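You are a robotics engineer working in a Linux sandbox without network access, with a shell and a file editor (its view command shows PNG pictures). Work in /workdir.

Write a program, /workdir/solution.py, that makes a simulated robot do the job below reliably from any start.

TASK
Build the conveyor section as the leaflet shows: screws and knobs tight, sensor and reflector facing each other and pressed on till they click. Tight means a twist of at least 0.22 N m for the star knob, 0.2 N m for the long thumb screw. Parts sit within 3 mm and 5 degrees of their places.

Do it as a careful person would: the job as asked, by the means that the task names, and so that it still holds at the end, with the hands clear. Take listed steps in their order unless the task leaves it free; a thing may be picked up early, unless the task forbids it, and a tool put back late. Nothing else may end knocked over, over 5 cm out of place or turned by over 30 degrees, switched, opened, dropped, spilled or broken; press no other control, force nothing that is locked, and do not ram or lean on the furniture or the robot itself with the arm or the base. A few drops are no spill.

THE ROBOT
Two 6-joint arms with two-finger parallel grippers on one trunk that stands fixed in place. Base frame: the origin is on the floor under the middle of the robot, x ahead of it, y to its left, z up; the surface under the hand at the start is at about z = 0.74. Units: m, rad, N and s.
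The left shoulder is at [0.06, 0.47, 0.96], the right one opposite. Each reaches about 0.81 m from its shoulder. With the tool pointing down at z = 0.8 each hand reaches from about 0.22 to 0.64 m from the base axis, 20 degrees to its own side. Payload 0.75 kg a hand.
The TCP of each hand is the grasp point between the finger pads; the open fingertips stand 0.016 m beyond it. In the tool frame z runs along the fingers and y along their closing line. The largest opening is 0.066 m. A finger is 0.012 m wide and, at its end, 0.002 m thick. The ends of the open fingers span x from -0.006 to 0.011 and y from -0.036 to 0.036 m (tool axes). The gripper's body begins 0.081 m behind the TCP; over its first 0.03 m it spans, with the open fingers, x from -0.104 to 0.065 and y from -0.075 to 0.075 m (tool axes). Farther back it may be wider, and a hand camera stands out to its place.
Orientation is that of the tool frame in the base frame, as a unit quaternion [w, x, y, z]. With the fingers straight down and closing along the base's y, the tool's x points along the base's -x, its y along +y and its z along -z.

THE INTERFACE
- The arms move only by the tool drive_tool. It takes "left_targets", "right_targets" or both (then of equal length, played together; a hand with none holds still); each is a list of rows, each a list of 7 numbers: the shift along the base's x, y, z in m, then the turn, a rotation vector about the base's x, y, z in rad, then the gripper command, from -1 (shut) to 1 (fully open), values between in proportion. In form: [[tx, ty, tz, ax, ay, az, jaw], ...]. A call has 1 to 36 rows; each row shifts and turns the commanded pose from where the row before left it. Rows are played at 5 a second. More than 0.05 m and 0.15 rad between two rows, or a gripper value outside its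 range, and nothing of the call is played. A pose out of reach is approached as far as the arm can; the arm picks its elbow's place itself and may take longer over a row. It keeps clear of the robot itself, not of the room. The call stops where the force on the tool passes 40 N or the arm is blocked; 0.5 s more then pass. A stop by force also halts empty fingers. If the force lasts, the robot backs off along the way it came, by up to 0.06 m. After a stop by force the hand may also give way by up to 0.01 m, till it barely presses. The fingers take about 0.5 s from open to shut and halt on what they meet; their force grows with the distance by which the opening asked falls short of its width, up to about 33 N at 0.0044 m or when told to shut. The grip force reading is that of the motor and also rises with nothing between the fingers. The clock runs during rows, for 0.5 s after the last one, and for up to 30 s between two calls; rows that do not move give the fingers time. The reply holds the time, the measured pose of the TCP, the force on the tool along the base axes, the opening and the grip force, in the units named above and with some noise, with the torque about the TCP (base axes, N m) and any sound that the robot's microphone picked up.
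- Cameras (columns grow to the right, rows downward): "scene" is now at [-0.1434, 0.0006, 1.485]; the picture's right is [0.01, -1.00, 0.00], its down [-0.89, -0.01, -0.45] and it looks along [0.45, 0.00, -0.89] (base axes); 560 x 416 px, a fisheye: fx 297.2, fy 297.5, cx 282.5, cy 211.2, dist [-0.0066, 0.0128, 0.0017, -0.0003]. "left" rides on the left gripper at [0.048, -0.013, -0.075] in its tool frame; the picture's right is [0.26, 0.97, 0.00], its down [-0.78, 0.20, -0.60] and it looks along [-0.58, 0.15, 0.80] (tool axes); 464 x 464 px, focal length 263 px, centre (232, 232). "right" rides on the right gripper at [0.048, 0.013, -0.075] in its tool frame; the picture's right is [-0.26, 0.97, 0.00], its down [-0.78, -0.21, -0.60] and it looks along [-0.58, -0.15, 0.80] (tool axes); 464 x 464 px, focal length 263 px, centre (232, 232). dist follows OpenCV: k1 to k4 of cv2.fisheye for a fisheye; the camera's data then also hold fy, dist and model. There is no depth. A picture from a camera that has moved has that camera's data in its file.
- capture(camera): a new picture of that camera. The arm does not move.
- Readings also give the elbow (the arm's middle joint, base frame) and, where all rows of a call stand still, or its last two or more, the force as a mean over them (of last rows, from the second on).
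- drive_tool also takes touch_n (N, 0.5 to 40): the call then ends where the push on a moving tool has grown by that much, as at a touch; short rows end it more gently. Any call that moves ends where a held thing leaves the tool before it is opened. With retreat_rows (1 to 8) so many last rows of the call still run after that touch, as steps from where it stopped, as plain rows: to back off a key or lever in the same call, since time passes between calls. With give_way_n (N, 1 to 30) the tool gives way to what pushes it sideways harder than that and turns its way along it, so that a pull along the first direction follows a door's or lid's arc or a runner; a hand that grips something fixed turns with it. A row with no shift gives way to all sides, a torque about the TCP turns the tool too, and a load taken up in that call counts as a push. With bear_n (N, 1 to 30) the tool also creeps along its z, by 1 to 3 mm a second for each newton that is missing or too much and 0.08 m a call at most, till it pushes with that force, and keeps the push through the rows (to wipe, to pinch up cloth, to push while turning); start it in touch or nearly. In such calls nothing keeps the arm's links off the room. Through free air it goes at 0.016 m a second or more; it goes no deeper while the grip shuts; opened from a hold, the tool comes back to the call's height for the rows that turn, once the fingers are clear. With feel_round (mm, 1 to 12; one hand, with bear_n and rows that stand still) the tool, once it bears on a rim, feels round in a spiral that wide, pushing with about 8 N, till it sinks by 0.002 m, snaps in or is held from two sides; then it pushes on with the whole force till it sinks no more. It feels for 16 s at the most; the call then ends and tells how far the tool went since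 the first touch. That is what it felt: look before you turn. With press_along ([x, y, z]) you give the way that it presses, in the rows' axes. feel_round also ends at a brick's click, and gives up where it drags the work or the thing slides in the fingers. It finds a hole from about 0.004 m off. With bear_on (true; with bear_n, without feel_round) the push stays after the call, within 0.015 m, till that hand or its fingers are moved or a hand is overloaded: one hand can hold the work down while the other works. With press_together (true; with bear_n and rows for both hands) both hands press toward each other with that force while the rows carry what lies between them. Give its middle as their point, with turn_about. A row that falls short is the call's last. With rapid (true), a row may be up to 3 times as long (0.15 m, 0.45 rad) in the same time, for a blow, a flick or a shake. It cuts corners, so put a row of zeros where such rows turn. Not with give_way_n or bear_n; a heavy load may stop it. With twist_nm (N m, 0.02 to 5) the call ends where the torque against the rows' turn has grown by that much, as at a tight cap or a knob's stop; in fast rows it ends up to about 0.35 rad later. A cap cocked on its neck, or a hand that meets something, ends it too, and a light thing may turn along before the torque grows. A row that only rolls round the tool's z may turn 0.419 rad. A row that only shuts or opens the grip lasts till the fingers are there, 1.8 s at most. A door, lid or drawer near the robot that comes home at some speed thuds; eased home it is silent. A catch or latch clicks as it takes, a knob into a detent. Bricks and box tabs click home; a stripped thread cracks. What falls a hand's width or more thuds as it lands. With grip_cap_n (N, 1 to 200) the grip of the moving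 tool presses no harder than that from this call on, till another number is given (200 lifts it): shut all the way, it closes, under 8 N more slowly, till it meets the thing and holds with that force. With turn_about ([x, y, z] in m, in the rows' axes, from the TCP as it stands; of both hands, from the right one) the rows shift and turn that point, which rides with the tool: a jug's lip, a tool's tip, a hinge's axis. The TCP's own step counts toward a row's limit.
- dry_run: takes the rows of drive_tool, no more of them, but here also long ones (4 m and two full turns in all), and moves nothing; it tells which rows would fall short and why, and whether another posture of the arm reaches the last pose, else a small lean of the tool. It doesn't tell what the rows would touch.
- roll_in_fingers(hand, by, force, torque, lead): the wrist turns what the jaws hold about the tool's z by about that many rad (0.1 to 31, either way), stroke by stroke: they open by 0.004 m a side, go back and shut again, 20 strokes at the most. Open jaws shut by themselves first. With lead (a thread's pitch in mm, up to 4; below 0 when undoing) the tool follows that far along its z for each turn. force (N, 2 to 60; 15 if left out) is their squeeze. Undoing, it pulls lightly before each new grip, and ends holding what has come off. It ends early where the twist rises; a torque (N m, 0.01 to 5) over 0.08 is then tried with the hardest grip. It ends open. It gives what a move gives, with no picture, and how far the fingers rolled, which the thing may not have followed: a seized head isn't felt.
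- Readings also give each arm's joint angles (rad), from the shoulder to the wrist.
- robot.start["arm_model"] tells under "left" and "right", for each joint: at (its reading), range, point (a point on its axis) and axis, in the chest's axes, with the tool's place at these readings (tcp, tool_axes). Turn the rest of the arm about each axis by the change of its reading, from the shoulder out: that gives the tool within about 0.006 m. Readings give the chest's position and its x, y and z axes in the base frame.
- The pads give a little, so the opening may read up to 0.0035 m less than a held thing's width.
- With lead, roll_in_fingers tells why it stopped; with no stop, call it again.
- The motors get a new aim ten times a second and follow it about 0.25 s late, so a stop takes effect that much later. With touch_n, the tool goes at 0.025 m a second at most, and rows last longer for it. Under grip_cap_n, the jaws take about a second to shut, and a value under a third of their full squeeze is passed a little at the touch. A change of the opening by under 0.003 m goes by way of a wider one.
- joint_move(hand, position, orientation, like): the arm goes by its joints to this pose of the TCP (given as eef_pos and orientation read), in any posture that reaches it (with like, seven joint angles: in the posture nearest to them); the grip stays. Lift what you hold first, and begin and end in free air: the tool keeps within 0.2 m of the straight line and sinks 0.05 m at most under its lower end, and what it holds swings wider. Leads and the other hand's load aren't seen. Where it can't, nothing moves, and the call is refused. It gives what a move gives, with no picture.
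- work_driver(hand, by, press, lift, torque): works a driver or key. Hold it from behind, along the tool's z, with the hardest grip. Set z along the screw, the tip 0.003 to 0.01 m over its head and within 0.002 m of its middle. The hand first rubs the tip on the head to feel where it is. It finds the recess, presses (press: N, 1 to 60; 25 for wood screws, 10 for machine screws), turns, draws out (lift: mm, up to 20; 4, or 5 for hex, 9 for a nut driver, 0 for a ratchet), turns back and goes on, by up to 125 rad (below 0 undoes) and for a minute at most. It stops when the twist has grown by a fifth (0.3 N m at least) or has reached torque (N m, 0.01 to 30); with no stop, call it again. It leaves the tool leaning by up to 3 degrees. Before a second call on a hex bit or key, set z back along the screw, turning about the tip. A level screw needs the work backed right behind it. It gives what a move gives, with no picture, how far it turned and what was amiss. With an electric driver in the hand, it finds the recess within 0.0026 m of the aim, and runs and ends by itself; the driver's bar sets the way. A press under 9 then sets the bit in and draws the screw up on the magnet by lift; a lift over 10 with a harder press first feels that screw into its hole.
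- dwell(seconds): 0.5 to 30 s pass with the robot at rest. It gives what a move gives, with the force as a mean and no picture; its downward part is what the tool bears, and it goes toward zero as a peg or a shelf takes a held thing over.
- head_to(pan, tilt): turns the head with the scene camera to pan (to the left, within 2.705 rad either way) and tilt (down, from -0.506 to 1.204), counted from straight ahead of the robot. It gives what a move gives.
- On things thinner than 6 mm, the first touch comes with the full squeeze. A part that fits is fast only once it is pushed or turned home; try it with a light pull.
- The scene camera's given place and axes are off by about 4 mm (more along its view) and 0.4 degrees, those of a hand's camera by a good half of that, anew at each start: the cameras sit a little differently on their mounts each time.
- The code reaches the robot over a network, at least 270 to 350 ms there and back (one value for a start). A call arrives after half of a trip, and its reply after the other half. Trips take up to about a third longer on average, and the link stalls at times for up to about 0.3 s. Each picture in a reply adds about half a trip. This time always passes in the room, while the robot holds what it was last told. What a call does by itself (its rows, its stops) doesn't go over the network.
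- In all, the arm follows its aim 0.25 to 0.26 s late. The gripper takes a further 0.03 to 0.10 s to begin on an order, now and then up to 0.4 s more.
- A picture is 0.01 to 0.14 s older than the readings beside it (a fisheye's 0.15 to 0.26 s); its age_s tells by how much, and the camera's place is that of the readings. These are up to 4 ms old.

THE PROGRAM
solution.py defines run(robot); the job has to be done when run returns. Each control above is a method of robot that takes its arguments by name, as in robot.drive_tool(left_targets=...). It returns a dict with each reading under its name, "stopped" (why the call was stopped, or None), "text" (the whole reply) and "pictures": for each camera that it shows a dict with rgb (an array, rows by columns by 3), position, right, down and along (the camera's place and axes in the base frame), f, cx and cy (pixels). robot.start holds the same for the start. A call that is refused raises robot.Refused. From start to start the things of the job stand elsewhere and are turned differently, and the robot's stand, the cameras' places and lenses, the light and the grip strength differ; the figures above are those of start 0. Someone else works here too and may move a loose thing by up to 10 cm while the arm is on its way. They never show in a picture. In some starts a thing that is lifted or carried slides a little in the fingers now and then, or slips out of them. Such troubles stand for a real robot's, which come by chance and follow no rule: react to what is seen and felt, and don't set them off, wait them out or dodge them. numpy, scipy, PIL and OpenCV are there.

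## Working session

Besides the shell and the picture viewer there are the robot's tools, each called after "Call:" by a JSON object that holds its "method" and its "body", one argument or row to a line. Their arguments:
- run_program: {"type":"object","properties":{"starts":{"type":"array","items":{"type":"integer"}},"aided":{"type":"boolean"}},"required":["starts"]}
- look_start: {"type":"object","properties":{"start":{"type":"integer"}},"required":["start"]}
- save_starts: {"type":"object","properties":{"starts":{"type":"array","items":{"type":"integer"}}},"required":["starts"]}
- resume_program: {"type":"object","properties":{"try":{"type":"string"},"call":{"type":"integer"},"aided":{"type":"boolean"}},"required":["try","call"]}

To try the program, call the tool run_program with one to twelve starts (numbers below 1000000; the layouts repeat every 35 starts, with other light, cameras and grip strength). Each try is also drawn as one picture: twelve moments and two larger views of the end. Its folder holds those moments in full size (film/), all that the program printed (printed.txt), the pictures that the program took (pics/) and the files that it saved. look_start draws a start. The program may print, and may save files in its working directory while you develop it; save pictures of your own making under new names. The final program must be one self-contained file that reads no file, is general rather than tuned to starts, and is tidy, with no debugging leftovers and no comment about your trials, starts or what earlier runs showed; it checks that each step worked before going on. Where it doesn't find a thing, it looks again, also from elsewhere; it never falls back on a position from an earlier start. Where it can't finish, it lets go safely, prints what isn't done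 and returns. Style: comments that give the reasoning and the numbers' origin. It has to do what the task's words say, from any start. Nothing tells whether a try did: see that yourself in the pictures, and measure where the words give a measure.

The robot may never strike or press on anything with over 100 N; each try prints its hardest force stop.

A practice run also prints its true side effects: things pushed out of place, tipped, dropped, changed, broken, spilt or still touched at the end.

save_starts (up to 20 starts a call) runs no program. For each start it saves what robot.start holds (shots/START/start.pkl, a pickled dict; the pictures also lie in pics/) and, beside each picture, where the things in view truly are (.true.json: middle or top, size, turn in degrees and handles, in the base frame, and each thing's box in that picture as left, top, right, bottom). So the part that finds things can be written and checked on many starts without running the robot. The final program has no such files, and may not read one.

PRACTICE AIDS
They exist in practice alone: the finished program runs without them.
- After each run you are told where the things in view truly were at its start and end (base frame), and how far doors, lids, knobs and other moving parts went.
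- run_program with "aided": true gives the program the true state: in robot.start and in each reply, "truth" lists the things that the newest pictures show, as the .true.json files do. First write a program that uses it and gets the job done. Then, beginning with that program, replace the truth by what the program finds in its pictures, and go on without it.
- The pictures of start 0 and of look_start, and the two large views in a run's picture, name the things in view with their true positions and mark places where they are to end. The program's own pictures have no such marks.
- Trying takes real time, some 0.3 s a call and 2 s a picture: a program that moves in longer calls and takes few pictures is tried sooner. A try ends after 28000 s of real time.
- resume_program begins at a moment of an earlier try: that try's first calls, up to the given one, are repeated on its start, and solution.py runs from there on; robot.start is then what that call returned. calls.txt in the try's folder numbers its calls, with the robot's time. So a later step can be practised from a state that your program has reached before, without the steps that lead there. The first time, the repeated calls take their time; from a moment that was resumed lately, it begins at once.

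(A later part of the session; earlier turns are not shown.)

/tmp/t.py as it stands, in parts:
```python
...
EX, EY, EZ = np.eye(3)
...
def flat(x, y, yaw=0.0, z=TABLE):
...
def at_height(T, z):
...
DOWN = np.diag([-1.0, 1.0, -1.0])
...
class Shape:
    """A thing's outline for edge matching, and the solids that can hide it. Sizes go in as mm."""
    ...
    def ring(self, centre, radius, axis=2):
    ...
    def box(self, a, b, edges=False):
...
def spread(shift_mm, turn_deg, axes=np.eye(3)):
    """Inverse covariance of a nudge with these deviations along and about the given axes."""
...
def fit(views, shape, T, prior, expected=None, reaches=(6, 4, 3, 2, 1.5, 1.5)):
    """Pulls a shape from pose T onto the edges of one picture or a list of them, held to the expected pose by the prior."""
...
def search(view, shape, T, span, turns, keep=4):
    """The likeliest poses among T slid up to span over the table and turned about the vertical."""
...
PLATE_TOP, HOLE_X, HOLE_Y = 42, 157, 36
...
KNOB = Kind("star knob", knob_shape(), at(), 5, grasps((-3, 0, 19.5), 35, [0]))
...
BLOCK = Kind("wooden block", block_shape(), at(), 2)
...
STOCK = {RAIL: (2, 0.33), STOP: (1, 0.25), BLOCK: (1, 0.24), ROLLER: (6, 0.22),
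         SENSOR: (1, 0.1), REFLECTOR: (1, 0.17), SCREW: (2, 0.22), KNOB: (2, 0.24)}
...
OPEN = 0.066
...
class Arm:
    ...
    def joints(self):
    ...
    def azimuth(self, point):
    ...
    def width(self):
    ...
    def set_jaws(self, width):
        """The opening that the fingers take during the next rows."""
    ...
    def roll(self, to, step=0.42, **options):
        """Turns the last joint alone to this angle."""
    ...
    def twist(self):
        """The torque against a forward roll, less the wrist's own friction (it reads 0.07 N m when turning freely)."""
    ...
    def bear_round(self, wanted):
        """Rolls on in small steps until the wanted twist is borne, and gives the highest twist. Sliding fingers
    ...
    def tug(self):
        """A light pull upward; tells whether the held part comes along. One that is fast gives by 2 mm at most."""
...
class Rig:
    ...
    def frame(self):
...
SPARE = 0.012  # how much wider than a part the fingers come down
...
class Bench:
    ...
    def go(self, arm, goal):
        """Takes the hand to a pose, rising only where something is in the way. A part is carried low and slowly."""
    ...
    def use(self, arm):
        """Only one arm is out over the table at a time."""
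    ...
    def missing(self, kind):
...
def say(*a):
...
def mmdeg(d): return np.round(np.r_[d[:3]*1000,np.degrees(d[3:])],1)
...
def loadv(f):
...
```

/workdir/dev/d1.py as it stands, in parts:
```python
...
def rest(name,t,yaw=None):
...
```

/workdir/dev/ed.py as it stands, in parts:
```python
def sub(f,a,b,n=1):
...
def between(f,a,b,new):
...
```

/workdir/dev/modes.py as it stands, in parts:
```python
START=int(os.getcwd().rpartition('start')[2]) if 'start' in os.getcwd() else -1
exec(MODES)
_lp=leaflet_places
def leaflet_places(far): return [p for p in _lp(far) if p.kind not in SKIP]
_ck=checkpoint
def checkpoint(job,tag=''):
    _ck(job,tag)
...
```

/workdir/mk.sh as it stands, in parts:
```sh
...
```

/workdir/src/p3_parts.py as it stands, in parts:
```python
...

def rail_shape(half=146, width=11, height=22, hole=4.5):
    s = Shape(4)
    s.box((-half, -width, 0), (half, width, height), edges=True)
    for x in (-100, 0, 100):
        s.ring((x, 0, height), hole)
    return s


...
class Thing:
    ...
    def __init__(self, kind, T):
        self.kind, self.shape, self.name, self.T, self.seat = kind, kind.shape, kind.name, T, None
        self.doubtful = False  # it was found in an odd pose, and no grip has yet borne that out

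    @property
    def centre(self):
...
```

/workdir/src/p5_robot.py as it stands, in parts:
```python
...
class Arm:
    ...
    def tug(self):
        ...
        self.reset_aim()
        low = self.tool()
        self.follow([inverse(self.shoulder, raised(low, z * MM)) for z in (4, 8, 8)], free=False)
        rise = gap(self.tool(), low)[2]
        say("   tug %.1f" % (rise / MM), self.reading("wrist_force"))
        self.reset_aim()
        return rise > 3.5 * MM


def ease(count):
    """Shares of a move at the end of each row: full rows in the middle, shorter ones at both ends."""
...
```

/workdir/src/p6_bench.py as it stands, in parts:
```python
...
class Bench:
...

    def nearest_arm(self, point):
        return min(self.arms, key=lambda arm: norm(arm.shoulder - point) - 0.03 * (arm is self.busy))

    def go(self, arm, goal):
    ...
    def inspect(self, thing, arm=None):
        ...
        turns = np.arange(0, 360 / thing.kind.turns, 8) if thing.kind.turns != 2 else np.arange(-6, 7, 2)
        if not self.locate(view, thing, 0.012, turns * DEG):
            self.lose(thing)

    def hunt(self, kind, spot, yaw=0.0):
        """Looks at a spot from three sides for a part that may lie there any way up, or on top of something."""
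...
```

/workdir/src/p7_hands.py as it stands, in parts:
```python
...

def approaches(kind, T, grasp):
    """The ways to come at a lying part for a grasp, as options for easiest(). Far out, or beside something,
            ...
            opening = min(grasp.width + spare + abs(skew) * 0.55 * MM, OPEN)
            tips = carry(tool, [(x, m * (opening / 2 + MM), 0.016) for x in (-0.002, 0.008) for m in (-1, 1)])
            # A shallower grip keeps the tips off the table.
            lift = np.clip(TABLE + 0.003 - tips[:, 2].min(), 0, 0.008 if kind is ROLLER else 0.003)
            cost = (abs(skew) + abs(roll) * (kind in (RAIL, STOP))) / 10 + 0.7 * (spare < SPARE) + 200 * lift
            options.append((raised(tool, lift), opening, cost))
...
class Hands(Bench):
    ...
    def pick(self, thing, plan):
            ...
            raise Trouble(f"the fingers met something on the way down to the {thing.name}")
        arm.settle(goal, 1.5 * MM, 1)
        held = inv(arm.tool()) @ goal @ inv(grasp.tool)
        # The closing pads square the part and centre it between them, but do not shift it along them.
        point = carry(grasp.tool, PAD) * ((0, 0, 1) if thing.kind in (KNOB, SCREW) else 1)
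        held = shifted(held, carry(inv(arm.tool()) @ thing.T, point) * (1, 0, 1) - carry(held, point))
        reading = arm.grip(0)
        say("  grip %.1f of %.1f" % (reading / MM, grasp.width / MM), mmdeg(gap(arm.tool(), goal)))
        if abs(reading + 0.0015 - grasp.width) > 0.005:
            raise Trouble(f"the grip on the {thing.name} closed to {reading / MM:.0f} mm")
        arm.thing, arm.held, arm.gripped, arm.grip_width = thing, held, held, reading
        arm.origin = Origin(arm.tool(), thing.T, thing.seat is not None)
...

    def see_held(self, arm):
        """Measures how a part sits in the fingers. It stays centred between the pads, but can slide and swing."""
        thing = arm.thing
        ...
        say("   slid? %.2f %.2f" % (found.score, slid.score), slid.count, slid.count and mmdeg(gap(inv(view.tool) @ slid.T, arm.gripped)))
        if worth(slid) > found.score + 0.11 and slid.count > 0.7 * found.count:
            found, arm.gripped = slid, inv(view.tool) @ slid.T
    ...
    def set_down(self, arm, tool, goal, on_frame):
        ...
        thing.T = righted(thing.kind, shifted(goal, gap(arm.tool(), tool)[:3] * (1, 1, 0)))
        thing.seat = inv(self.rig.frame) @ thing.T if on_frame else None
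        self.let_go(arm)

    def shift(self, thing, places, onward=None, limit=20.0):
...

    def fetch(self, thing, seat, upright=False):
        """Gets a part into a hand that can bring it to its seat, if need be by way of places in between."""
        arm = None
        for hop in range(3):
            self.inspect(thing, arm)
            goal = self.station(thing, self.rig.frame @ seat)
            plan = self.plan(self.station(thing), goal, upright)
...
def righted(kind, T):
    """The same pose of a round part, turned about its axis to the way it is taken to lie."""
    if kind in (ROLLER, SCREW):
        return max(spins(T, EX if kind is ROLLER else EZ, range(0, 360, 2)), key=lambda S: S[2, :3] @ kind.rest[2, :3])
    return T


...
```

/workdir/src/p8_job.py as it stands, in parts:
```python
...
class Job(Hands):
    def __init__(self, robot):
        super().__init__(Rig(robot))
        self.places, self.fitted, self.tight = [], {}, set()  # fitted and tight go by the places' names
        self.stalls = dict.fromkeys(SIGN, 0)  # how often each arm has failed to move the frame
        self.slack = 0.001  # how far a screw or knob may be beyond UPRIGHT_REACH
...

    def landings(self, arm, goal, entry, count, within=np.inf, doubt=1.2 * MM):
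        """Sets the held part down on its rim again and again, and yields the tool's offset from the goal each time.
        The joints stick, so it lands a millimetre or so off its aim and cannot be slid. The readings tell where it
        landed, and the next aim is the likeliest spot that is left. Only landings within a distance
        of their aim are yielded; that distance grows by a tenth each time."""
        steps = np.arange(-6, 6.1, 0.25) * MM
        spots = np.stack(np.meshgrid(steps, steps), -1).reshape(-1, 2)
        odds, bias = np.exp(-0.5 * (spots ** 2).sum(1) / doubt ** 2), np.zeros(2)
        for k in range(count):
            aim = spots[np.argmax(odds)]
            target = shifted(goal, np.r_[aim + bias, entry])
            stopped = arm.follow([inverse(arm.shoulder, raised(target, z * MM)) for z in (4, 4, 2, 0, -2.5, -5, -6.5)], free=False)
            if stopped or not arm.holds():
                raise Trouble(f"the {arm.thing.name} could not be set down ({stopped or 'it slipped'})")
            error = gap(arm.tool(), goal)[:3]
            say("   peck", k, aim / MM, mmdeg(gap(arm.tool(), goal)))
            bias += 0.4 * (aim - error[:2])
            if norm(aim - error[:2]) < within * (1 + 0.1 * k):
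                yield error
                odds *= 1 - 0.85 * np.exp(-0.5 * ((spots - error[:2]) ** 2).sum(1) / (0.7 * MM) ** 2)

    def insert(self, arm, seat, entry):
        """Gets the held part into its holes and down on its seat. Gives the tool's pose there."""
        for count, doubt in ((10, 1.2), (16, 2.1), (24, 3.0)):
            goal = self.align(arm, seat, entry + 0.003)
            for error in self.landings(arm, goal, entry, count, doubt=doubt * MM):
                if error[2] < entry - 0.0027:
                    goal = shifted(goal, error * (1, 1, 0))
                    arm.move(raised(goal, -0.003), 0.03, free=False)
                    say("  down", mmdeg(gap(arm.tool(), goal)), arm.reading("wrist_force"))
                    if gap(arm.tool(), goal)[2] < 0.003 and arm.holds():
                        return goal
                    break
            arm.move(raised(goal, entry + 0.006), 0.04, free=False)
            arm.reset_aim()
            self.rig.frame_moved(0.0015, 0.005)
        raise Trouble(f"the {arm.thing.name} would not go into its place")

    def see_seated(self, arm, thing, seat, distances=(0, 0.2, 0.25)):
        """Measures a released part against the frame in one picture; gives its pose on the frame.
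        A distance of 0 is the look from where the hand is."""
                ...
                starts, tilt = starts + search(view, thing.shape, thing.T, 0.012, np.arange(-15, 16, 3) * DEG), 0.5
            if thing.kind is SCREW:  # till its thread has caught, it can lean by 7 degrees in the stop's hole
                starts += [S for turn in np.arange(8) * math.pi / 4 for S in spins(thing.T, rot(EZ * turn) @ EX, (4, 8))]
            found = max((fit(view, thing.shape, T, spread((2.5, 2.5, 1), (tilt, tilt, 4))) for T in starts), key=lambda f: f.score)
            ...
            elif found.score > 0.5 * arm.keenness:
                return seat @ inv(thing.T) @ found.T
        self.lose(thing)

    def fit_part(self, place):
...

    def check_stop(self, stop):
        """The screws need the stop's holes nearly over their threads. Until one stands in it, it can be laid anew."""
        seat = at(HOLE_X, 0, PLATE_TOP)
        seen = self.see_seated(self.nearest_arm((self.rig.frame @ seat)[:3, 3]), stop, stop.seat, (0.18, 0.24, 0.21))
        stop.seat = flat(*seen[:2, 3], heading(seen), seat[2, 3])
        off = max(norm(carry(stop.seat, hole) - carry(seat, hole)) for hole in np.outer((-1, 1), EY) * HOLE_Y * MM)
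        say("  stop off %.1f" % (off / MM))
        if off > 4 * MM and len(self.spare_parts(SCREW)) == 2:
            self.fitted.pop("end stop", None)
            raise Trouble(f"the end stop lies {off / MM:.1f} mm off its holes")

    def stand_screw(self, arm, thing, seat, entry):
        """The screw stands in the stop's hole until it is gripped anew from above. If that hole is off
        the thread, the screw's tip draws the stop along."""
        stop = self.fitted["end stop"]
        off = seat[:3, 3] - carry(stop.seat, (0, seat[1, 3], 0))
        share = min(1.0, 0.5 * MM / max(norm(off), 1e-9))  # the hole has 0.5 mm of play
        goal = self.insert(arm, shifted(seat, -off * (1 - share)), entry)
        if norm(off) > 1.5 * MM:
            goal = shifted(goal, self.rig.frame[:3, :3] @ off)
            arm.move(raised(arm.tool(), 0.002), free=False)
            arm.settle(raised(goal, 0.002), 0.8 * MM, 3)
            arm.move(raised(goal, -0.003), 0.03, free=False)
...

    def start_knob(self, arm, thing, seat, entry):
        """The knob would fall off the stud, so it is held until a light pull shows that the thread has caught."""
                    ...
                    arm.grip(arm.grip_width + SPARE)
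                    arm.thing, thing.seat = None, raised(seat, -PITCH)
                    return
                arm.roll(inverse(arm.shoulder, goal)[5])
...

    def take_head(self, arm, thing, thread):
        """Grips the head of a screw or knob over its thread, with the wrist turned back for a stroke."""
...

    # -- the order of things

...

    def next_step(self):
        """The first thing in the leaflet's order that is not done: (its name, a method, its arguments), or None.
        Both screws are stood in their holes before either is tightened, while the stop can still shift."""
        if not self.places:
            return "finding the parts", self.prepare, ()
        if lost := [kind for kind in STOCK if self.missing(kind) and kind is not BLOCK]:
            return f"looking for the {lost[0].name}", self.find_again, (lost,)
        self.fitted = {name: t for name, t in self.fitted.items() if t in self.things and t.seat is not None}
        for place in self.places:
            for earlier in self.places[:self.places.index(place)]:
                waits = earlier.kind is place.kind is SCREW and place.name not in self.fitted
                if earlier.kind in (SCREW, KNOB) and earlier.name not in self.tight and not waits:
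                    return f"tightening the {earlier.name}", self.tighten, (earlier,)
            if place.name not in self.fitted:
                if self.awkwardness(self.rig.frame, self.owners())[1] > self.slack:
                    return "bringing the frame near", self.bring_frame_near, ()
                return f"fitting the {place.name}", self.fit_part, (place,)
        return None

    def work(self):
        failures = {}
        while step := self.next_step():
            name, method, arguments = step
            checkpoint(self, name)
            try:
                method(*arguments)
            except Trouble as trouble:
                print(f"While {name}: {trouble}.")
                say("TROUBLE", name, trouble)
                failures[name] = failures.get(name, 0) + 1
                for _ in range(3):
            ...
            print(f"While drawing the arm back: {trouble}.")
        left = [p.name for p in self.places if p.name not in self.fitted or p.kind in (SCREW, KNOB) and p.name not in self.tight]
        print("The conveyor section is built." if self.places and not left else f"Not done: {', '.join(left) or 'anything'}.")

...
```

```bash
cd /workdir; grep -h "   tug" runs/03[0123]_*/log.txt | awk '{print $2}' | sort -n | tr '\n' ' '; echo; grep -h "stroke 0 " runs/03[23]_*/log.txt | awk '$5<27' | cut -c1-110 | head -50 | awk '{print $7,$8,$9,$10,$11,$12}' | tr '\n' ';'; echo; grep -h "stop off" runs/03[23]_*/log.txt | awk '{print $3}' | tr '\n' ' '; grep -h "drawn" runs/03[23]_*/log.txt; cat dev/o2.py | head -70
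```

```text
0.0 0.1 0.1 0.1 0.2 0.2 0.2 0.2 0.2 0.2 0.2 0.2 0.3 0.3 0.3 0.3 0.3 0.3 0.3 0.3 0.3 0.3 0.4 0.4 0.4 0.5 0.5 0.5 0.6 0.6 0.8 0.8 0.8 0.8 0.8 0.9 1.0 1.0 1.3 1.3 1.4 1.4 2.9 4.3 5.5 5.8 5.8 5.9 6.2 6.3 6.5 7.3 7.6 7.7 7.7 7.8 7.8 8.2 8.5 8.6 8.8 9.0 9.1 9.1 9.1 9.1 9.1 9.6 10.0 10.9 11.5 
5.69 0.06 [ 0.6 -0.5 -1.7];5.68 0.06 [ 0.1 -0.4 -1.;5.69 0.03 [-0. -0.2 -1.2] [-1.4;5.69 0.02 [ 0.1 -0. -1.6];5.69 -0.03 [ 0.5 0.1 -1.4];5.69 -0.01 [ 0.2 0.3 -1.1];5.69 -0.04 [-0.5 0.1 -1.1] [;5.70 -0.03 [ 0.2 -0.8 -1.3];5.70 0.03 [-0.7 -0.1 -1.4] [;5.68 0.03 [-0.9 -0.5 -1.8] [-2.1;5.69 -0.03 [-0.3 -0.2 -1.3] [;5.68 0.04 [-0.5 -0.5 -1.5] [-1.9;5.69 -0.01 [-0.3 -0.1 -1.7] [0.2;5.68 -0.00 [ 0.1 -0.4 -1.5];5.69 -0.00 [-1. 0.4 -1.6] [1.2;5.68 0.02 [-0.3 0.1 -1.2] [-0.4;5.70 0.02 [ 0.2 0.1 -1.1];5.69 0.02 [ 1.4 -0.6 -1.1];5.69 0.05 [ 0.9 -0.1 -1.4];5.69 0.04 [ 0.1 -0.2 -1.4];5.69 0.05 [-0. -0. -1.] [;5.69 0.07 [ 1. -0.6 -1.4];5.69 0.01 [ 0.7 -0.2 -1.4];5.69 -0.03 [ 0.5 -0.1 -2.;5.69 0.02 [-0.3 -0.1 -1.1] [-1.6;5.69 0.04 [-0.1 0. -1.1] [-2.2;5.69 0.04 [ 0.9 -0.6 -1.2];5.69 0.02 [ 0.3 0.1 -1.7];5.69 0.03 [ 0.5 -2.5 -0.7];5.69 0.03 [-0.9 -0.9 -3.4] [-0.8;5.69 -0.00 [-0.5 0.8 -1.1] [1.3;5.69 0.01 [-0.8 0.3 -1.4] [-1.7;5.69 0.02 [ 0.5 0.1 -0.9];5.69 -0.02 [-0.5 -0.2 -1.6] [-1.9;5.68 0.03 [ 0.9 -1.4 -1.3];5.69 0.04 [ 0.5 -0.5 -1.4];5.68 0.00 [ 0.2 -0.3 -1.1];5.68 0.02 [-0.1 0.2 -1.2] [0.8;5.69 -0.01 [ 0.6 -0.6 -0.6];5.68 0.00 [-1.6 0.7 0.1] [-5.5;4.25 -0.01 [4.2 0.5 0.7] [-3.;4.25 0.02 [-4. -0.4 -0.6] [0.3;5.69 -0.02 [ 0. 0.1 -1.3];5.69 0.02 [ 0.8 0.7 -1.5];
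1.9 2.0 1.3 2.6 2.6 1.9 5.3 1.6 1.5 1.3 1.5 1.5 1.5 1.7 3.7 3.6 1.8 1.0 1.2 1.9 1.3 1.3 1.8 2.5 2.5 2.7 2.6 6.9 1.8 1.9 1.9 0.8 0.3 0.3 2.1 2.1 1.8 0.8 0.8 0.6 3.3 3.5 2.6 0.6 0.6 1.5 13.6 13.6 2.7 2.8 1.8 1.8 1.9 2.0 1.6 1.6 1.6 2.3 2.4 1.8 7.2 1.8 1.8 2.4 1.3 1.3 1.2 1.7 1.8 1.2 0.6 0.7 0.5 1.3 1.3 1.2 1.8 1.9 1.3   drawn [-1.39  1.42  0.  ] [-0.3  1.3 -0.6  0.3 -0.4 -0.2]
  drawn [-1.42 -2.18  0.  ] [-0.1  1.5 -0.3  0.4 -0.3  0.1]
  drawn [ 0.88  1.22 -0.  ] [ 0.9  1.2 -1.2  0.1 -0.4 -0.2]
  drawn [1.62 0.29 0.  ] [-0.5  0.2 -0.5 -0.  -0.1  0. ]
  drawn [3.29 1.39 0.  ] [ 1.1  0.4 -0.   0.1 -0.2  0. ]
  drawn [1.7  0.52 0.  ] [ 1.5  0.3 -0.2  0.1 -0.2 -0.2]
  drawn [-0.29  1.85  0.  ] [ 0.1 -0.2 -2.4 -0.1 -0.1 -0.1]
  drawn [-0.25  1.84  0.  ] [ 0.7  1.1  1.1  0.4 -0.2  0.2]
  drawn [ 0.87 -1.87  0.  ] [ 0.7 -0.2  0.   0.  -0.3  0.1]
  drawn [-0.14 -1.84  0.  ] [ 0.1  1.4 -0.4  0.1 -0.1 -0.1]
  drawn [-2.89  1.59  0.  ] [ 1.3  0.8 -0.4  0.3 -0.2  0.1]
  drawn [-2.41 -1.    0.  ] [ 1.   1.2  0.1  0.3 -0.3 -0.2]
  drawn [13.55  0.23 -0.  ] [ 1.2 -0.1 -1.1  0.5  0.  -0.5]
  drawn [-1.04  2.61  0.  ] [ 1.8 -0.  -0.2  0.3 -0.1 -0.2]
  drawn [-1.44 -1.12  0.  ] [ 1.6  1.3 -0.6  0.3 -0.2 -0.1]
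  drawn [-1.88  0.55  0.  ] [ 1.2  0.9 -1.5  0.3 -0.2 -0. ]
  drawn [-1.43  0.71 -0.  ] [ 1.7  0.7  0.5  0.2 -0.4  0.1]
  drawn [-2.17  0.87  0.  ] [-0.5  0.8 -0.8  0.1 -0.1  0.1]
  drawn [-1.85  0.05  0.  ] [ 1.1  0.2 -0.7  0.1 -0.1 -0.2]
  drawn [-7.02  1.6   0.  ] [ 1.6 -1.5 -1.5 -0.3 -0.2 -0.3]
  drawn [-1.18 -1.25  0.  ] [ 1.1  0.2 -0.1  0.5 -0.5  0. ]
  drawn [-1.57 -1.77  0.  ] [ 0.   1.  -0.4  0.1  0.  -0.1]
  drawn [-0.15  1.76  0.  ] [ 0.1  0.1  0.7  0.1 -0.4 -0. ]
  drawn [-0.71  1.75  0.  ] [ 1.4  0.4 -0.3  0.3  0.2 -0.2]
exec(open('dev/off.py').read().split("if __name__")[0])
import time
OUT=[]
def say(*a):
    if a[0] in('shift','plan','pull','TROUBLE') or str(a[0]).startswith('   lead'): OUT.append(a)
def checkpoint(*a): pass
for S in map(int,sys.argv[1:]):
    job,b=offline(S); OUT.clear()
    if S in (11,17,25,12,14,28):
        F=job.rig.frame; bench=(GRID[...,0]>max(F[0,3]-0.29,0.24))&(np.abs(GRID[...,1]-F[1,3])<0.62); job.top=bench; job.blocked=lambda bench=bench: ~bench
    blk=job.things[-1]
    if any(clearance(carry(t.T,t.shape.skin)+0.02*EZ,[(blk.shape,raised(blk.T,.02))])<0.008 for t in job.things[:-2]): job.things.pop()
    a=picture(job,'%d'%S); t0=time.time(); N=[0]
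    def pick(thing,plan): plan.arm.thing=thing; plan.arm.held=inv(plan.grasp.tool); plan.arm.grip_width=plan.grasp.width; thing.seat=None; N[0]+=1; job.busy=plan.arm
    def set_down(arm,tool,goal,on_frame): arm.thing.T=goal; arm.thing.seat=inv(job.rig.frame)@goal if on_frame else None; arm.thing=None
    def pull(arm,grasp,poses): job.rig.spells[-1]['pose']=poses[-1]
    def put(arm,thing,seat,entry): thing.seat=seat.copy(); thing.T=job.rig.frame@seat; arm.thing=None
    job.pick=pick; job.set_down=set_down; job.pull=pull; job.inspect=job.check_stop=lambda *a:None; job.drop_in=job.lay_stop=job.stand_screw=job.start_knob=job.press_on=put
    job.tighten=lambda p: job.tight.add(p.name); job.use=lambda a:None
    def rec(): raise SystemError
    job.recover=rec
    import io,contextlib
    try:
        with contextlib.redirect_stdout(io.StringIO()): job.work()
    except SystemError: pass
    lead=[o for o in OUT if str(o[0]).startswith('   lead')]
    print(S,'carries',N[0],'t %.0f'%(time.time()-t0),lead[-1][0].strip() if lead else '',lead[-1][1] if lead else '','| shifts:',' '.join(o[1].split()[-1]+('*' if float(o[5])>4 else '') for o in OUT if o[0]=='shift'),'| hard:',' '.join('%s %s/%s'%(o[1].split()[-1],o[3],o[4]) for o in OUT if o[0]=='plan' and float(o[3])>3.5),[str(o[1:]) for o in OUT if o[0]=='TROUBLE'] or '',flush=True)
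    cv2.imwrite('/tmp/lay%02d.png'%S,np.hstack([a,picture(job)]))
```

```bash
cd /workdir; cat > /tmp/x.py <<'E'
import glob,sys,re
H=Shape(2)
for x in (-100,0,100): H.ring((x,0,22),4.5)
out=[]
for f in sorted(glob.glob('runs/03[23]_*/log.txt')):
    L=open(f).read().split('\n')
    for i,l in enumerate(L):
        m=re.search(r' p(\d+) guide rail (left|right) score ([\d.]+) n (\d+)',l)
        if m and int(m[4])>215 and float(m[3])>0.4:
            v,d=loadv(f[:-8]+'/v/%03d.pkl'%int(m[1])); v.screens=[]
            r=fit(v,H,d['found'],spread(0.7,0.2),reaches=(2,1.5))
            out.append((round(r.score,2),r.count,float(m[3]),f[5:18],int(m[1])))
out.sort(); print(len(out)); print(*out[:24],sep='\n'); print(out[len(out)//2])
E
cat src/p*.py dev/dbg.py /tmp/x.py > /tmp/t.py; python3 /tmp/t.py
```

```text
99
(0.0, 42, 0.61, '033_start1033', 43)
(0.0, 42, 0.64, '033_start1033', 47)
(0.0, 42, 0.66, '033_start1033', 179)
(0.0, 42, 0.66, '033_start1033', 211)
(0.01, 42, 0.65, '033_start1033', 163)
(0.01, 42, 0.65, '033_start1033', 227)
(0.01, 42, 0.65, '033_start1033', 243)
(0.01, 42, 0.66, '033_start1033', 195)
(0.54, 42, 0.64, '032_start1029', 127)
(0.63, 42, 0.59, '033_start1032', 151)
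(0.64, 42, 0.61, '033_start1032', 167)
(0.7, 42, 0.75, '032_start1030', 130)
(0.72, 42, 0.8, '033_start1037', 145)
(0.73, 42, 0.71, '032_start1030', 139)
(0.73, 42, 0.8, '033_start1037', 136)
(0.76, 30, 0.69, '032_start1020', 191)
(0.82, 42, 0.85, '032_start1030', 19)
(0.85, 42, 0.82, '033_start1037', 24)
(0.85, 42, 0.85, '032_start1020', 20)
(0.85, 42, 0.87, '032_start1020', 32)
(0.86, 42, 0.81, '033_start1037', 20)
(0.86, 42, 0.87, '033_start1039', 20)
(0.87, 42, 0.83, '032_start1027', 23)
(0.87, 42, 0.87, '033_start1036', 43)
(0.94, 42, 0.82, '032_start1020', 182)
```

```bash
cd /workdir; cp -r src old/src_ctx12a; cat dev/ed.py; cat > /tmp/e1.py <<'E'
exec(open('/workdir/dev/ed.py').read())
# ---- parts
sub('p3_parts.py','''def rail_shape(half=146, width=11, height=22, hole=4.5):
    s = Shape(4)
    s.box((-half, -width, 0), (half, width, height), edges=True)
    for x in (-100, 0, 100):
        s.ring((x, 0, height), hole)
    return s
''','''def rail_shape(half=146, width=11, height=22, hole=4.5, holes_only=False):
    s = Shape(4)
    if not holes_only:
        s.box((-half, -width, 0), (half, width, height), edges=True)
    for x in (-100, 0, 100):
        s.ring((x, 0, height), hole)
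    return s
''')
sub('p3_parts.py','''        self.doubtful = False  # it was found in an odd pose, and no grip has yet borne that out
''','''        self.doubtful = False  # it was found in an odd pose, and no grip has yet borne that out
        self.caught = self.tight = False  # of a thread
''')
# ---- robot
sub('p5_robot.py','''        low = self.tool()
        self.follow([inverse(self.shoulder, raised(low, z * MM)) for z in (4, 8, 8)], free=False)
        rise = gap(self.tool(), low)[2]
        say("   tug %.1f" % (rise / MM), self.reading("wrist_force"))
        self.reset_aim()
        return rise > 3.5 * MM
''','''        low = self.tool()
        for up in (3, 5.5, 8):  # in steps, so that a loose screw stays in its hole
            self.follow([inverse(self.shoulder, raised(low, up * MM))] * 2, free=False)
            if comes := gap(self.tool(), low)[2] > 3.3 * MM:
                break
        say("   tug %.1f" % (gap(self.tool(), low)[2] / MM), up, self.reading("wrist_force"))
        self.reset_aim()
        return comes
''')
# ---- bench
sub('p6_bench.py','''    def nearest_arm(self, point):
        return min(self.arms, key=lambda arm: norm(arm.shoulder - point) - 0.03 * (arm is self.busy))
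''','''    def nearest_arm(self, point, favour=0.03):
        """The arm that is out already counts as nearer by the favour."""
        return min(self.arms, key=lambda arm: norm(arm.shoulder - point) - favour * (arm is self.busy))
''')
sub('p6_bench.py','''        if not self.locate(view, thing, 0.012, turns * DEG):
            self.lose(thing)
''','''        if not self.locate(view, thing, 0.012, turns * DEG):
            self.lose(thing)
        return view
''')
# ---- hands
sub('p7_hands.py','''def approaches(kind, T, grasp):''','''def tip_height(T, opening):
    """How high the lower fingertip is over the table."""
    return carry(T, [(x, m * (opening / 2 + MM), 0.016) for x in (-0.002, 0.008) for m in (-1, 1)])[:, 2].min() - TABLE


def approaches(kind, T, grasp):''')
sub('p7_hands.py','''            tips = carry(tool, [(x, m * (opening / 2 + MM), 0.016) for x in (-0.002, 0.008) for m in (-1, 1)])
            # A shallower grip keeps the tips off the table.
            lift = np.clip(TABLE + 0.003 - tips[:, 2].min(), 0, 0.008 if kind is ROLLER else 0.003)
''','''            # A shallower grip keeps the tips off the table.
            lift = np.clip(0.003 - tip_height(tool, opening), 0, 0.008 if kind is ROLLER else 0.003)
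''')
sub('p7_hands.py','''        arm.settle(goal, 1.5 * MM, 1)
        held = inv''','''        arm.settle(goal, 1.5 * MM, 1)
        # A shallow grip would squeeze a roller out. Half closed, the fingers of a tilted hand have room to go deeper.
        sink = min(gap(goal @ pose(p=PAD), thing.T @ grasp.tool @ pose(p=PAD))[2], tip_height(goal, grasp.width))
        if sink > 0.003:
            arm.grip(grasp.width + 0.004)
            goal = raised(goal, -sink)
            arm.move(goal, free=False)
            say("  sink %.1f" % (sink / MM), mmdeg(gap(arm.tool(), goal)))
        held = inv''')
sub('p7_hands.py','''        if abs(reading + 0.0015 - grasp.width) > 0.005:
            raise Trouble(f"the grip on the {thing.name} closed to {reading / MM:.0f} mm")
        arm.thing,''','''        if not -0.0035 < reading - grasp.width < 0.0035:  # the pads give that much
            raise Trouble(f"the grip on the {thing.name} closed to {reading / MM:.0f} mm")
        arm.thing,''')
sub('p7_hands.py','''    def see_held(self, arm):
        """Measures how a part sits in the fingers. It stays centred between the pads, but can slide and swing."""''',
'''    def see_held(self, arm, margin=0.11):
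        """Measures how a part sits in the fingers. It stays centred between the pads, but can slide and swing.
        That it has done so is believed if the fit is better by the margin."""''')
sub('p7_hands.py','worth(slid) > found.score + 0.11 and','worth(slid) > found.score + margin and')
sub('p7_hands.py','''        thing.seat = inv(self.rig.frame) @ thing.T if on_frame else None
        self.let_go(arm)
''','''        thing.seat = inv(self.rig.frame) @ thing.T if on_frame else None
        self.let_go(arm, 0.04 * (-tool[:3, 2] if thing.kind is RAIL else EZ))  # a tilted rail leans on one finger
''')
sub('p7_hands.py','''    def fetch(self, thing, seat, upright=False):
        """Gets a part into a hand that can bring it to its seat, if need be by way of places in between."""
        arm = None
        for hop in range(3):
            self.inspect(thing, arm)
''','''    def tip_over(self, rail):
        """A rail that has fallen on its side is put down on an edge, 6 degrees past its balance, and tips on."""
        places = [(cost + norm(T[:2, 3] - rail.centre[:2]), T @ at(0, 11 * m, 2, rot(EX * -51 * m * DEG)) @ at(0, -11 * m))
                  for cost, T in self.free_places(rail, swept([self.rig.frame], 0.02)) for m in (-1, 1)]
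        if not self.shift(rail, places):
            raise Trouble("the guide rail lies on its side, and there is no room to tip it over")
        rail.T = RAIL.lying(*rail.centre[:2], heading(rail.T))

    def fetch(self, thing, seat, upright=False):
        """Gets a part into a hand that can bring it to its seat, if need be by way of places in between."""
        arm = plan = None
        for hop in range(3):
            view = self.inspect(thing, arm)
            # Holes that are there score over 0.5, and a plain face scores nothing.
            if thing.kind is RAIL and fit(view, rail_shape(holes_only=True), thing.T, spread(0.7, 0.2), reaches=(2, 1.5)).score < 0.2:
                self.tip_over(thing)
                continue
''')
sub('p7_hands.py','''    """The same pose of a round part, turned about its axis to the way it is taken to lie."""
    if kind in (ROLLER, SCREW):
        return max(spins(T, EX if kind is ROLLER else EZ, range(0, 360, 2)), key=lambda S: S[2, :3] @ kind.rest[2, :3])
    return T
''','''    """The same pose of a round or square part, turned about its axis to the way it is taken to lie."""
    axis, step = {ROLLER: (EX, 2), SCREW: (EZ, 2), RAIL: (EX, 90)}.get(kind, (EZ, 360))
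    middle = pose(p=kind.shape.middle * (kind is RAIL))
    return max(spins(T @ middle, axis, range(0, 360, step)), key=lambda S: S[2, :3] @ kind.rest[2, :3]) @ inv(middle)
''')
# ---- job
sub('p8_job.py','''        self.places, self.fitted, self.tight = [], {}, set()  # fitted and tight go by the places' names
''','''        self.places, self.fitted = [], {}  # the fitted parts go by their places' names
''')
between('p8_job.py','    def landings(','    def see_seated(','''    def landings(self, arm, goal, entry, count, within=np.inf, doubt=1.2 * MM):
        """Sets the held part down on its rim again and again, and yields the goal under the tool and the height over it.
        The joints stick, so it lands a millimetre or so off its aim and cannot be slid. The readings tell where it
        landed, and the next aim is the likeliest spot that is left. Only landings within a distance
        of their aim are yielded; that distance grows by a tenth each time."""
        steps = np.arange(-6, 6.1, 0.25) * MM
        spots = np.stack(np.meshgrid(steps, steps), -1).reshape(-1, 2)
        odds, bias = np.exp(-0.5 * (spots ** 2).sum(1) / doubt ** 2), np.zeros(2)
        for k in range(count):
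            aim = spots[np.argmax(odds)]
            target = shifted(goal, np.r_[aim + bias, entry])
            stopped = arm.follow([inverse(arm.shoulder, raised(target, z * MM)) for z in (4, 4, 2, 0, -2.5, -5, -6.5)], free=False)
            if stopped or not arm.holds():
                raise Trouble(f"the {arm.thing.name} could not be set down ({stopped or 'it slipped'})")
            spot, height = np.split(gap(arm.tool(), goal)[:3], [2])
            say("   peck", k, aim / MM, mmdeg(gap(arm.tool(), goal)))
            if norm(aim - spot) < within * (1 + 0.1 * k):
                yield shifted(goal, np.r_[spot, 0]), height[0]
                if arm.thing.kind is SCREW:
                    # Its tip stays at the aim while the pressed arm gives sideways, so it swings by a degree in the fingers.
                    seated, spot = goal @ arm.held, aim
                    arm.move(raised(goal, entry + 0.005), free=False)
                    self.see_held(arm, 0.01)
                    goal = seated @ inv(arm.held)
                    arm.settle(raised(goal, entry + 0.005), 0.7 * MM, 2)
                odds *= 1 - 0.85 * np.exp(-0.5 * ((spots - spot) ** 2).sum(1) / (0.7 * MM) ** 2)
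            bias += 0.4 * (aim - spot)

    def insert(self, arm, seat, entry):
        """Gets the held part into its holes and down on its seat. Gives the tool's pose there."""
        # A screw that has swung far in the fingers is better gripped anew.
        for count, doubt in ((6, 1.4), (7, 2.1)) if arm.thing.kind is SCREW else ((10, 1.2), (16, 2.1), (24, 3.0)):
            for goal, height in self.landings(arm, self.align(arm, seat, entry + 0.003), entry, count, doubt=doubt * MM):
                if height < entry - 0.0027:
                    arm.move(raised(goal, -0.003), 0.03, free=False)
                    say("  down", mmdeg(gap(arm.tool(), goal)), arm.reading("wrist_force"))
                    if gap(arm.tool(), goal)[2] < 0.003 and arm.holds():
                        return goal
                    break
            arm.move(raised(goal, entry + 0.006), 0.04, free=False)
            arm.reset_aim()
            self.rig.frame_moved(0.0015, 0.005)
        raise Trouble(f"the {arm.thing.name} would not go into its place")

''')
E
python3 /tmp/e1.py; sed -n 1,141p src/p1_math.py | grep -n "def \|^[A-Z]" 
```

```text
def sub(f,a,b,n=1):
    f='/workdir/src/'+f; s=open(f).read(); assert s.count(a)>=1,(f,a); open(f,'w').write(s.replace(a,b) if n==0 else s.replace(a,b,n))
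def between(f,a,b,new):
    f='/workdir/src/'+f; s=open(f).read(); i=s.index(a); j=s.index(b,i+1) if b else len(s); open(f,'w').write(s[:i]+new+s[j:])
10:MM = 0.001
11:DEG = math.pi / 180
12:TABLE = 0.74  # height of the bench, from the robot's description
13:EX, EY, EZ = np.eye(3)
19:def rot(vector):
25:def rotvec(matrix):
29:def pose(R=np.eye(3), p=(0, 0, 0)):
35:def flat(x, y, yaw=0.0, z=TABLE):
39:def at(x=0, y=0, z=0, R=np.eye(3)):
44:def inv(T):
48:def carry(T, points):
52:def shifted(T, step):
56:def raised(T, height):
60:def at_height(T, z):
64:def spins(T, axis, degrees):
69:def swivelled(T, point, turn):
74:def nudged(T, d):
79:def gap(A, B):
84:def norm(v):
88:def unit(v):
93:def heading(T):
97:def wrap(angle):
101:def angle_between(a, b):
109:SIGN = {"left": 1, "right": -1}
110:UPPER_ARM, ELBOW_OFFSET, FOREARM, HAND = 0.3, 0.0595, 0.3, 0.1997
111:JOINT_LOW = np.array([-3.05, -1.81, 0.04, -3.05, -1.83, -3.05])
112:JOINT_HIGH = np.array([3.05, 1.22, 3.10, 3.05, 2.19, 3.05])
113:DOWN = np.diag([-1.0, 1.0, -1.0])
116:def forward(shoulder, q):
130:def inverse(shoulder, T):
```

```bash
cd /workdir; cat > /tmp/e2.py <<'E'
exec(open('/workdir/dev/ed.py').read())
sub('p8_job.py','''            if thing.kind is SCREW:  # till its thread has caught, it can lean by 7 degrees in the stop's hole
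''','''            if thing.kind is SCREW and not thing.caught:  # it can lean by 7 degrees in the stop's hole
''')
sub('p8_job.py','''                return seat @ inv(thing.T) @ found.T
        self.lose(thing)
''','''                return seat @ inv(thing.T) @ found.T
        return seat if thing.caught else self.lose(thing)
''')
between('p8_job.py','    def check_stop(','    def start_knob(','''    def check_stop(self, stop):
        """The screws need the stop's holes nearly over their threads. Until one stands in it, it can be laid anew."""
        seat = at(HOLE_X, 0, PLATE_TOP)
        seen = self.see_seated(self.nearest_arm((self.rig.frame @ seat)[:3, 3]), stop, stop.seat, (0.18, 0.24, 0.21))
        stop.seat = flat(*seen[:2, 3], heading(seen), seat[2, 3])
        off = max(norm(carry(stop.seat, hole) - carry(seat, hole)) for hole in np.outer((-1, 1), EY) * HOLE_Y * MM)
        say("  stop off %.1f" % (off / MM))
        if off > 4 * MM and len(self.spare_parts(SCREW)) == 2:
            self.fitted.pop("end stop", None)
            raise Trouble(f"the end stop lies {off / MM:.1f} mm off its holes")

    def in_stop(self, seat):
        """A screw's seat, moved to where the stop's hole now is."""
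        return pose(seat[:3, :3], carry(self.fitted["end stop"].seat, (0, math.copysign(HOLE_Y * MM, seat[1, 3]), 0)))

    def stand_screw(self, arm, thing, seat, entry):
        """The screw stands in the stop's hole until it is gripped anew from above."""
        self.insert(arm, self.in_stop(seat), entry)
        self.let_go(arm, -0.035 * arm.tool()[:3, 2])
        thing.seat = self.in_stop(seat)

''')
sub('p8_job.py','''                    arm.thing, thing.seat = None, raised(seat, -PITCH)
''','''                    arm.thing, thing.seat, thing.caught = None, raised(seat, -PITCH), True
''')
between('p8_job.py','    def take_head(','    # -- the order of things','''    def take_head(self, thing):
        """Grips the head of a screw or knob over its foot, with the wrist turned back for a stroke. Gives the arm."""
        thread, arm = THREADS[thing.kind], self.nearest_arm((self.rig.frame @ thing.seat)[:3, 3], 0)
        self.use(arm)

        def upright(lean=np.zeros(3)):
            head = carry(self.rig.frame @ shifted(thing.seat, lean), (0, 0, thread.head))
            return pose(rot(EZ * (arm.azimuth(head) + STROKE)) @ DOWN, head + EZ * PAD[2])

        def round_head():
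            off = gap(arm.tool(), upright())[:3]
            return norm(off[:2]) < 3 * MM and abs(off[2]) < 6 * MM

        lean, ready = np.zeros(3), False
        if round_head():
            arm.reset_aim()
            arm.grip(thread.width + SPARE)
            if gap(arm.tool(), upright())[2] < -2.5 * MM:  # much lower, the fingertips would sweep the stop's wall
                arm.move(at_height(arm.tool(), upright()[2, 3]))
            ready = round_head() and not arm.roll(-STROKE, twist_nm=0.3)
        if not ready:
            # Slipping fingers walk off sideways, and turning back there would sweep the frame along.
            if norm(gap(arm.tool(), upright())[:3]) < 0.025:
                arm.grip_width = OPEN
                self.let_go(arm, 0.03 * EZ)
            arm.set_jaws(thread.width + SPARE)
            self.go(arm, raised(upright(), 0.03))
            seen = self.see_seated(arm, thing, thing.seat)
            lean = (carry(seen, (0, 0, thread.head)) - carry(thing.seat, (0, 0, thread.head))) * (1, 1, 0)
            if thing.caught or norm(lean) < 3 * MM:  # that is as likely the camera's error, so the difference is split
                thing.seat, lean = shifted(thing.seat, lean / 2), np.zeros(3)
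            arm.set_jaws(thread.width + SPARE)
            self.go(arm, raised(upright(lean), 0.03))
            arm.settle(raised(upright(lean), 0.03), 1.2 * MM, 2)
            if arm.move(upright(lean), 0.06):
                raise Trouble(f"the fingers met something on the way down to the {thing.name}")
        arm.settle(upright(lean), 1.5 * MM, 2)
        say("   straddle", mmdeg(gap(arm.tool(), upright(lean)))[:3], "lean", lean / MM, ready)
        arm.grip_width = arm.grip(0)
        if abs(arm.grip_width + 0.0015 - thread.width) > 0.005:
            raise Trouble(f"the grip on the {thing.name} closed to {arm.grip_width / MM:.0f} mm")
        if lean.any():
            arm.move(upright(), 0.03, free=False)
        return arm

    def catch_thread(self, place):
        """Gives a screw or knob a turn, and a light pull to see that it has caught.
        If the stop's hole is off the thread, the screw's tip first draws the stop along."""
        thing = self.fitted[place.name]
        for _ in range(3):
            if place.kind is SCREW:
                self.check_stop(self.fitted["end stop"])
                thing.seat = self.in_stop(place.seat)
            off = self.rig.frame[:3, :3] @ gap(place.seat, thing.seat)[:3] * (1, 1, 0)
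            arm = self.take_head(thing)
            goal = arm.tool()
            if norm(off) > 1.2 * MM:
                goal = shifted(goal, off)
                arm.move(raised(arm.tool(), 0.002), free=False)
                arm.settle(raised(goal, 0.002), 0.7 * MM, 3)
            arm.move(raised(goal, -0.002), 0.03, free=False)
            say("  drawn", off / MM, mmdeg(gap(arm.tool(), goal)))
            arm.roll(STROKE, twist_nm=0.16)
            turned = arm.tool()
            thing.seat, thing.caught = pose(thing.seat[:3, :3], place.seat[:3, 3]), not arm.tug()
            if not thing.caught:
                arm.move(turned, 0.03, free=False)
            self.let_go(arm)
            if thing.caught:
                thing.seat = raised(thing.seat, -PITCH)
                return
        del self.fitted[place.name]
        raise Trouble(f"the {thing.name}'s thread would not catch")

    def tighten(self, place):
        """Turns a screw or knob stroke by stroke until the measured twist is over what the task asks."""
        thing, thread = self.fitted[place.name], THREADS[place.kind]
        home, resists, twists = place.seat[2, 3] - thread.travel, False, [0.0]
        wanted = thread.twist + 0.08  # the reading's noise is 0.025 N m
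        for stroke in range(18):
            arm = self.take_head(thing)
            start, gripped = arm.joints()[5], arm.tool()
            if not resists:
                # A stop comes a quarter of a second late, so the last turns are made slowly.
                step = 0.42 if thing.seat[2, 3] - home > 3 * MM else 0.12
                arm.follow([inverse(arm.shoulder, raised(gripped, -0.002))], free=False)
                resists = arm.roll(min(STROKE, start + 35.5 * step), step, twist_nm=0.16)
            say("%6.1f stroke" % self.rig.last["t"], stroke, "w %.1f" % (arm.width() / MM), "turned %.2f" % (arm.joints()[5] - start), "%.2f" % arm.twist(), mmdeg(gap(arm.tool(), gripped))[:3], arm.reading("wrist_force"), str(resists)[:40], self.rig.heard.strip())
            if arm.width() < thread.width - 0.007:
                raise Trouble(f"the fingers slid off the {thing.name}")
            if resists and norm(gap(arm.tool(), gripped)[:2]) < 3 * MM:
                twists.append(arm.bear_round(wanted))
                resists = twists[-1] > 0.14
            thing.seat = raised(thing.seat, -min(PITCH * (arm.joints()[5] - start) / (2 * math.pi), thing.seat[2, 3] - home))
            if twists[-1] >= wanted or sum(twist >= thread.twist for twist in twists) == 2:  # or the grip bears no more
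                break
        arm.grip_width = thread.width + 0.01
        self.let_go(arm)
        thing.caught = thing.tight = max(twists) >= thread.twist
        if not thing.tight:
            raise Trouble(f"the {thing.name} turns without getting tight")
        say("  tight, left %.1f" % ((thing.seat[2, 3] - home) / MM))

''')
between('p8_job.py','    def next_step(','    def work(','''    def next_step(self):
        """The first thing in the leaflet's order that is not done: (its name, a method, its arguments), or None."""
        if not self.places:
            return "finding the parts", self.prepare, ()
        if lost := [kind for kind in STOCK if self.missing(kind) and kind is not BLOCK]:
            return f"looking for the {lost[0].name}", self.find_again, (lost,)
        self.fitted = {name: t for name, t in self.fitted.items() if t in self.things and t.seat is not None}
        slack = []
        for place, following in zip(self.places, self.places[1:] + self.places[:1]):
            if place.name not in self.fitted:
                if self.awkwardness(self.rig.frame, self.owners())[1] > self.slack:
                    return "bringing the frame near", self.bring_frame_near, ()
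                return f"fitting the {place.name}", self.fit_part, (place,)
            if place.kind in THREADS and not self.fitted[place.name].caught:
                return f"starting the {place.name}", self.catch_thread, (place,)
            slack += [place] * (not self.is_done(place))
            if slack and following.kind is not SCREW:  # the stop has to be free to shift till both screws have caught
                return f"tightening the {slack[0].name}", self.tighten, (slack[0],)
        return None

    def is_done(self, place):
        return place.name in self.fitted and (place.kind not in THREADS or self.fitted[place.name].tight)

''')
sub('p8_job.py','''        left = [p.name for p in self.places if p.name not in self.fitted or p.kind in (SCREW, KNOB) and p.name not in self.tight]
''','''        left = [place.name for place in self.places if not self.is_done(place)]
''')
sub('p8_job.py','''        slack = []
''','''        loose = []
''')
sub('p8_job.py','''            slack += [place] * (not self.is_done(place))
            if slack and following.kind is not SCREW:  # the stop has to be free to shift till both screws have caught
                return f"tightening the {slack[0].name}", self.tighten, (slack[0],)
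''','''            loose += [place] * (not self.is_done(place))
            if loose and following.kind is not SCREW:  # the stop has to be free to shift till both screws have caught
                return f"tightening the {loose[0].name}", self.tighten, (loose[0],)
''')
E
python3 /tmp/e2.py; cat dev/inject.py; cat /tmp/m.py
```

```text
RNG=np.random.default_rng(START+1)
def drop_during(arm,action,share):
    """Runs action, letting the part fall at this share of its first rows."""
    play=arm.play
    def cut(rows,**o):
        arm.play=play; del arm.play
        k=int(share*len(rows)); jaw=float(np.clip(2*(arm.grip_width+0.012)/OPEN-1,-1,1))
        rows=rows[:k]+[r[:6]+[jaw] for r in rows[k:k+3]]
        for i in range(0,len(rows),36): arm.rig.call('drive_tool',**{arm.side+'_targets':rows[i:i+36]})
        arm.jaw=jaw; arm.aim=arm.told_joints(); arm.grip_width=0.2
        say('INJECT',arm.thing.name,k,carry(arm.tool()@arm.held,arm.thing.shape.middle))
        raise Trouble(f"the {arm.thing.name} slipped out of the fingers")
    arm.play=cut
    action()
MODES="""SKIP=(); COLLECT=False\nTMAX=3300"""
```

```bash
cd /workdir; cat > /tmp/e3.py <<'E'
exec(open('/workdir/dev/ed.py').read())
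sub('p8_job.py','''        return pose(seat[:3, :3], carry(self.fitted["end stop"].seat, (0, math.copysign(HOLE_Y * MM, seat[1, 3]), 0)))
''','''        hole = carry(self.fitted["end stop"].seat, (0, math.copysign(HOLE_Y * MM, seat[1, 3]), 0))
        return shifted(seat, (hole - seat[:3, 3]) * (1, 1, 0))
''')
sub('p8_job.py','''                thing.seat = self.in_stop(place.seat)
            off = self.rig.frame[:3, :3] @ gap(place.seat, thing.seat)[:3] * (1, 1, 0)
''','''                thing.seat = self.in_stop(thing.seat)
            over = at_height(pose(thing.seat[:3, :3], place.seat[:3, 3]), thing.seat[2, 3])
            off = self.rig.frame[:3, :3] @ gap(over, thing.seat)[:3]
''')
sub('p8_job.py','''            thing.seat, thing.caught = pose(thing.seat[:3, :3], place.seat[:3, 3]), not arm.tug()
''','''            thing.seat, thing.caught = over, not arm.tug()
''')
sub('p8_job.py','''            except Trouble as trouble:
                print(f"While {name}: {trouble}.")
                say("TROUBLE", name, trouble)
''','''            except Exception as trouble:  # a freak picture that upsets the arithmetic is a trouble like any other
                print(f"While {name}: {trouble}.")
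                say("TROUBLE", name, trouble, "" if isinstance(trouble, Trouble) else __import__("traceback").format_exc())
''')
E
python3 /tmp/e3.py; ls dev/*.py | tr '\n' ' '; grep -l restore dev/*.py; cat dev/res*.py 2>/dev/null | head -40
```

```text
dev/b1.py dev/b2.py dev/b3.py dev/b4.py dev/base.py dev/c1.py dev/c2.py dev/c3.py dev/c4.py dev/c5.py dev/c6.py dev/collect.py dev/crop.py dev/d1.py dev/d2.py dev/dbg.py dev/drops.py dev/e1.py dev/e2.py dev/e3.py dev/e4.py dev/e5.py dev/e6.py dev/ed.py dev/f1.py dev/f2.py dev/f3.py dev/f4.py dev/f5.py dev/f6.py dev/f7.py dev/f8.py dev/g1.py dev/g2.py dev/g3.py dev/h1.py dev/inject.py dev/kin.py dev/kin0.py dev/lint.py dev/modes.py dev/mont.py dev/norollers.py dev/o1.py dev/o2.py dev/o3.py dev/off.py dev/p1.py dev/plot.py dev/rep.py dev/rp.py dev/s1.py dev/s10.py dev/s11.py dev/s2.py dev/s3.py dev/s4.py dev/s5.py dev/s6.py dev/s7.py dev/s8.py dev/s9.py dev/summ.py dev/summ2.py dev/t1.py dev/t2.py dev/t3.py dev/t4.py dev/t5.py dev/t6.py dev/t7.py dev/t9.py dev/vis0.py dev/x1.py dev/x2.py dev/x3.py dev/x4.py dev/x5.py dev/xl.py dev/y1.py dev/dbg.py
dev/p1.py
dev/x3.py
dev/x4.py
dev/xl.py
```

```bash
cd /workdir; cat > dev/resume.py <<'E'
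exec(MODES)
Thing.caught=Thing.tight=False
def run(robot):
    path=CK; n=int(path.rpartition('ck')[2][:-4])
    job=restore(path,Counted(robot,n))
    for name,t in job.fitted.items():
        if name in getattr(job,'tight',()): t.caught=t.tight=True
    try: job.work()
    except SystemExit: print('stopped')
E
cat >> dev/modes.py <<'E'
_ck2=checkpoint
def checkpoint(job,tag=''):
    _ck2(job,tag)
    if globals().get('LAST') and LAST in tag: raise SystemExit
E
cat > /tmp/m.py <<'E'
MODES="""SKIP=(); COLLECT=False; TMAX=3300; LAST='far star knob'; CK='/workdir/runs/033_start1033/ck669.pkl'"""
E
./mk.sh solution.py /tmp/m.py dev/modes.py dev/resume.py; python3 dev/lint.py solution.py | head; sed -n '667,671p' runs/033_start1033/calls.txt | cut -c1-150
```

```text
unused local T spins
unused local axis spins
unused local z box
unused local length solids
unused local radius solids
unused local z knob_shape
unused local point grasps
unused local width grasps
unused local leans grasps
unused local cost grasps
667 1352.9 s drive_tool
668 1354.0 s joint_move
669 1354.4 s capture
670 1362.8 s drive_tool
671 1363.9 s drive_tool
```

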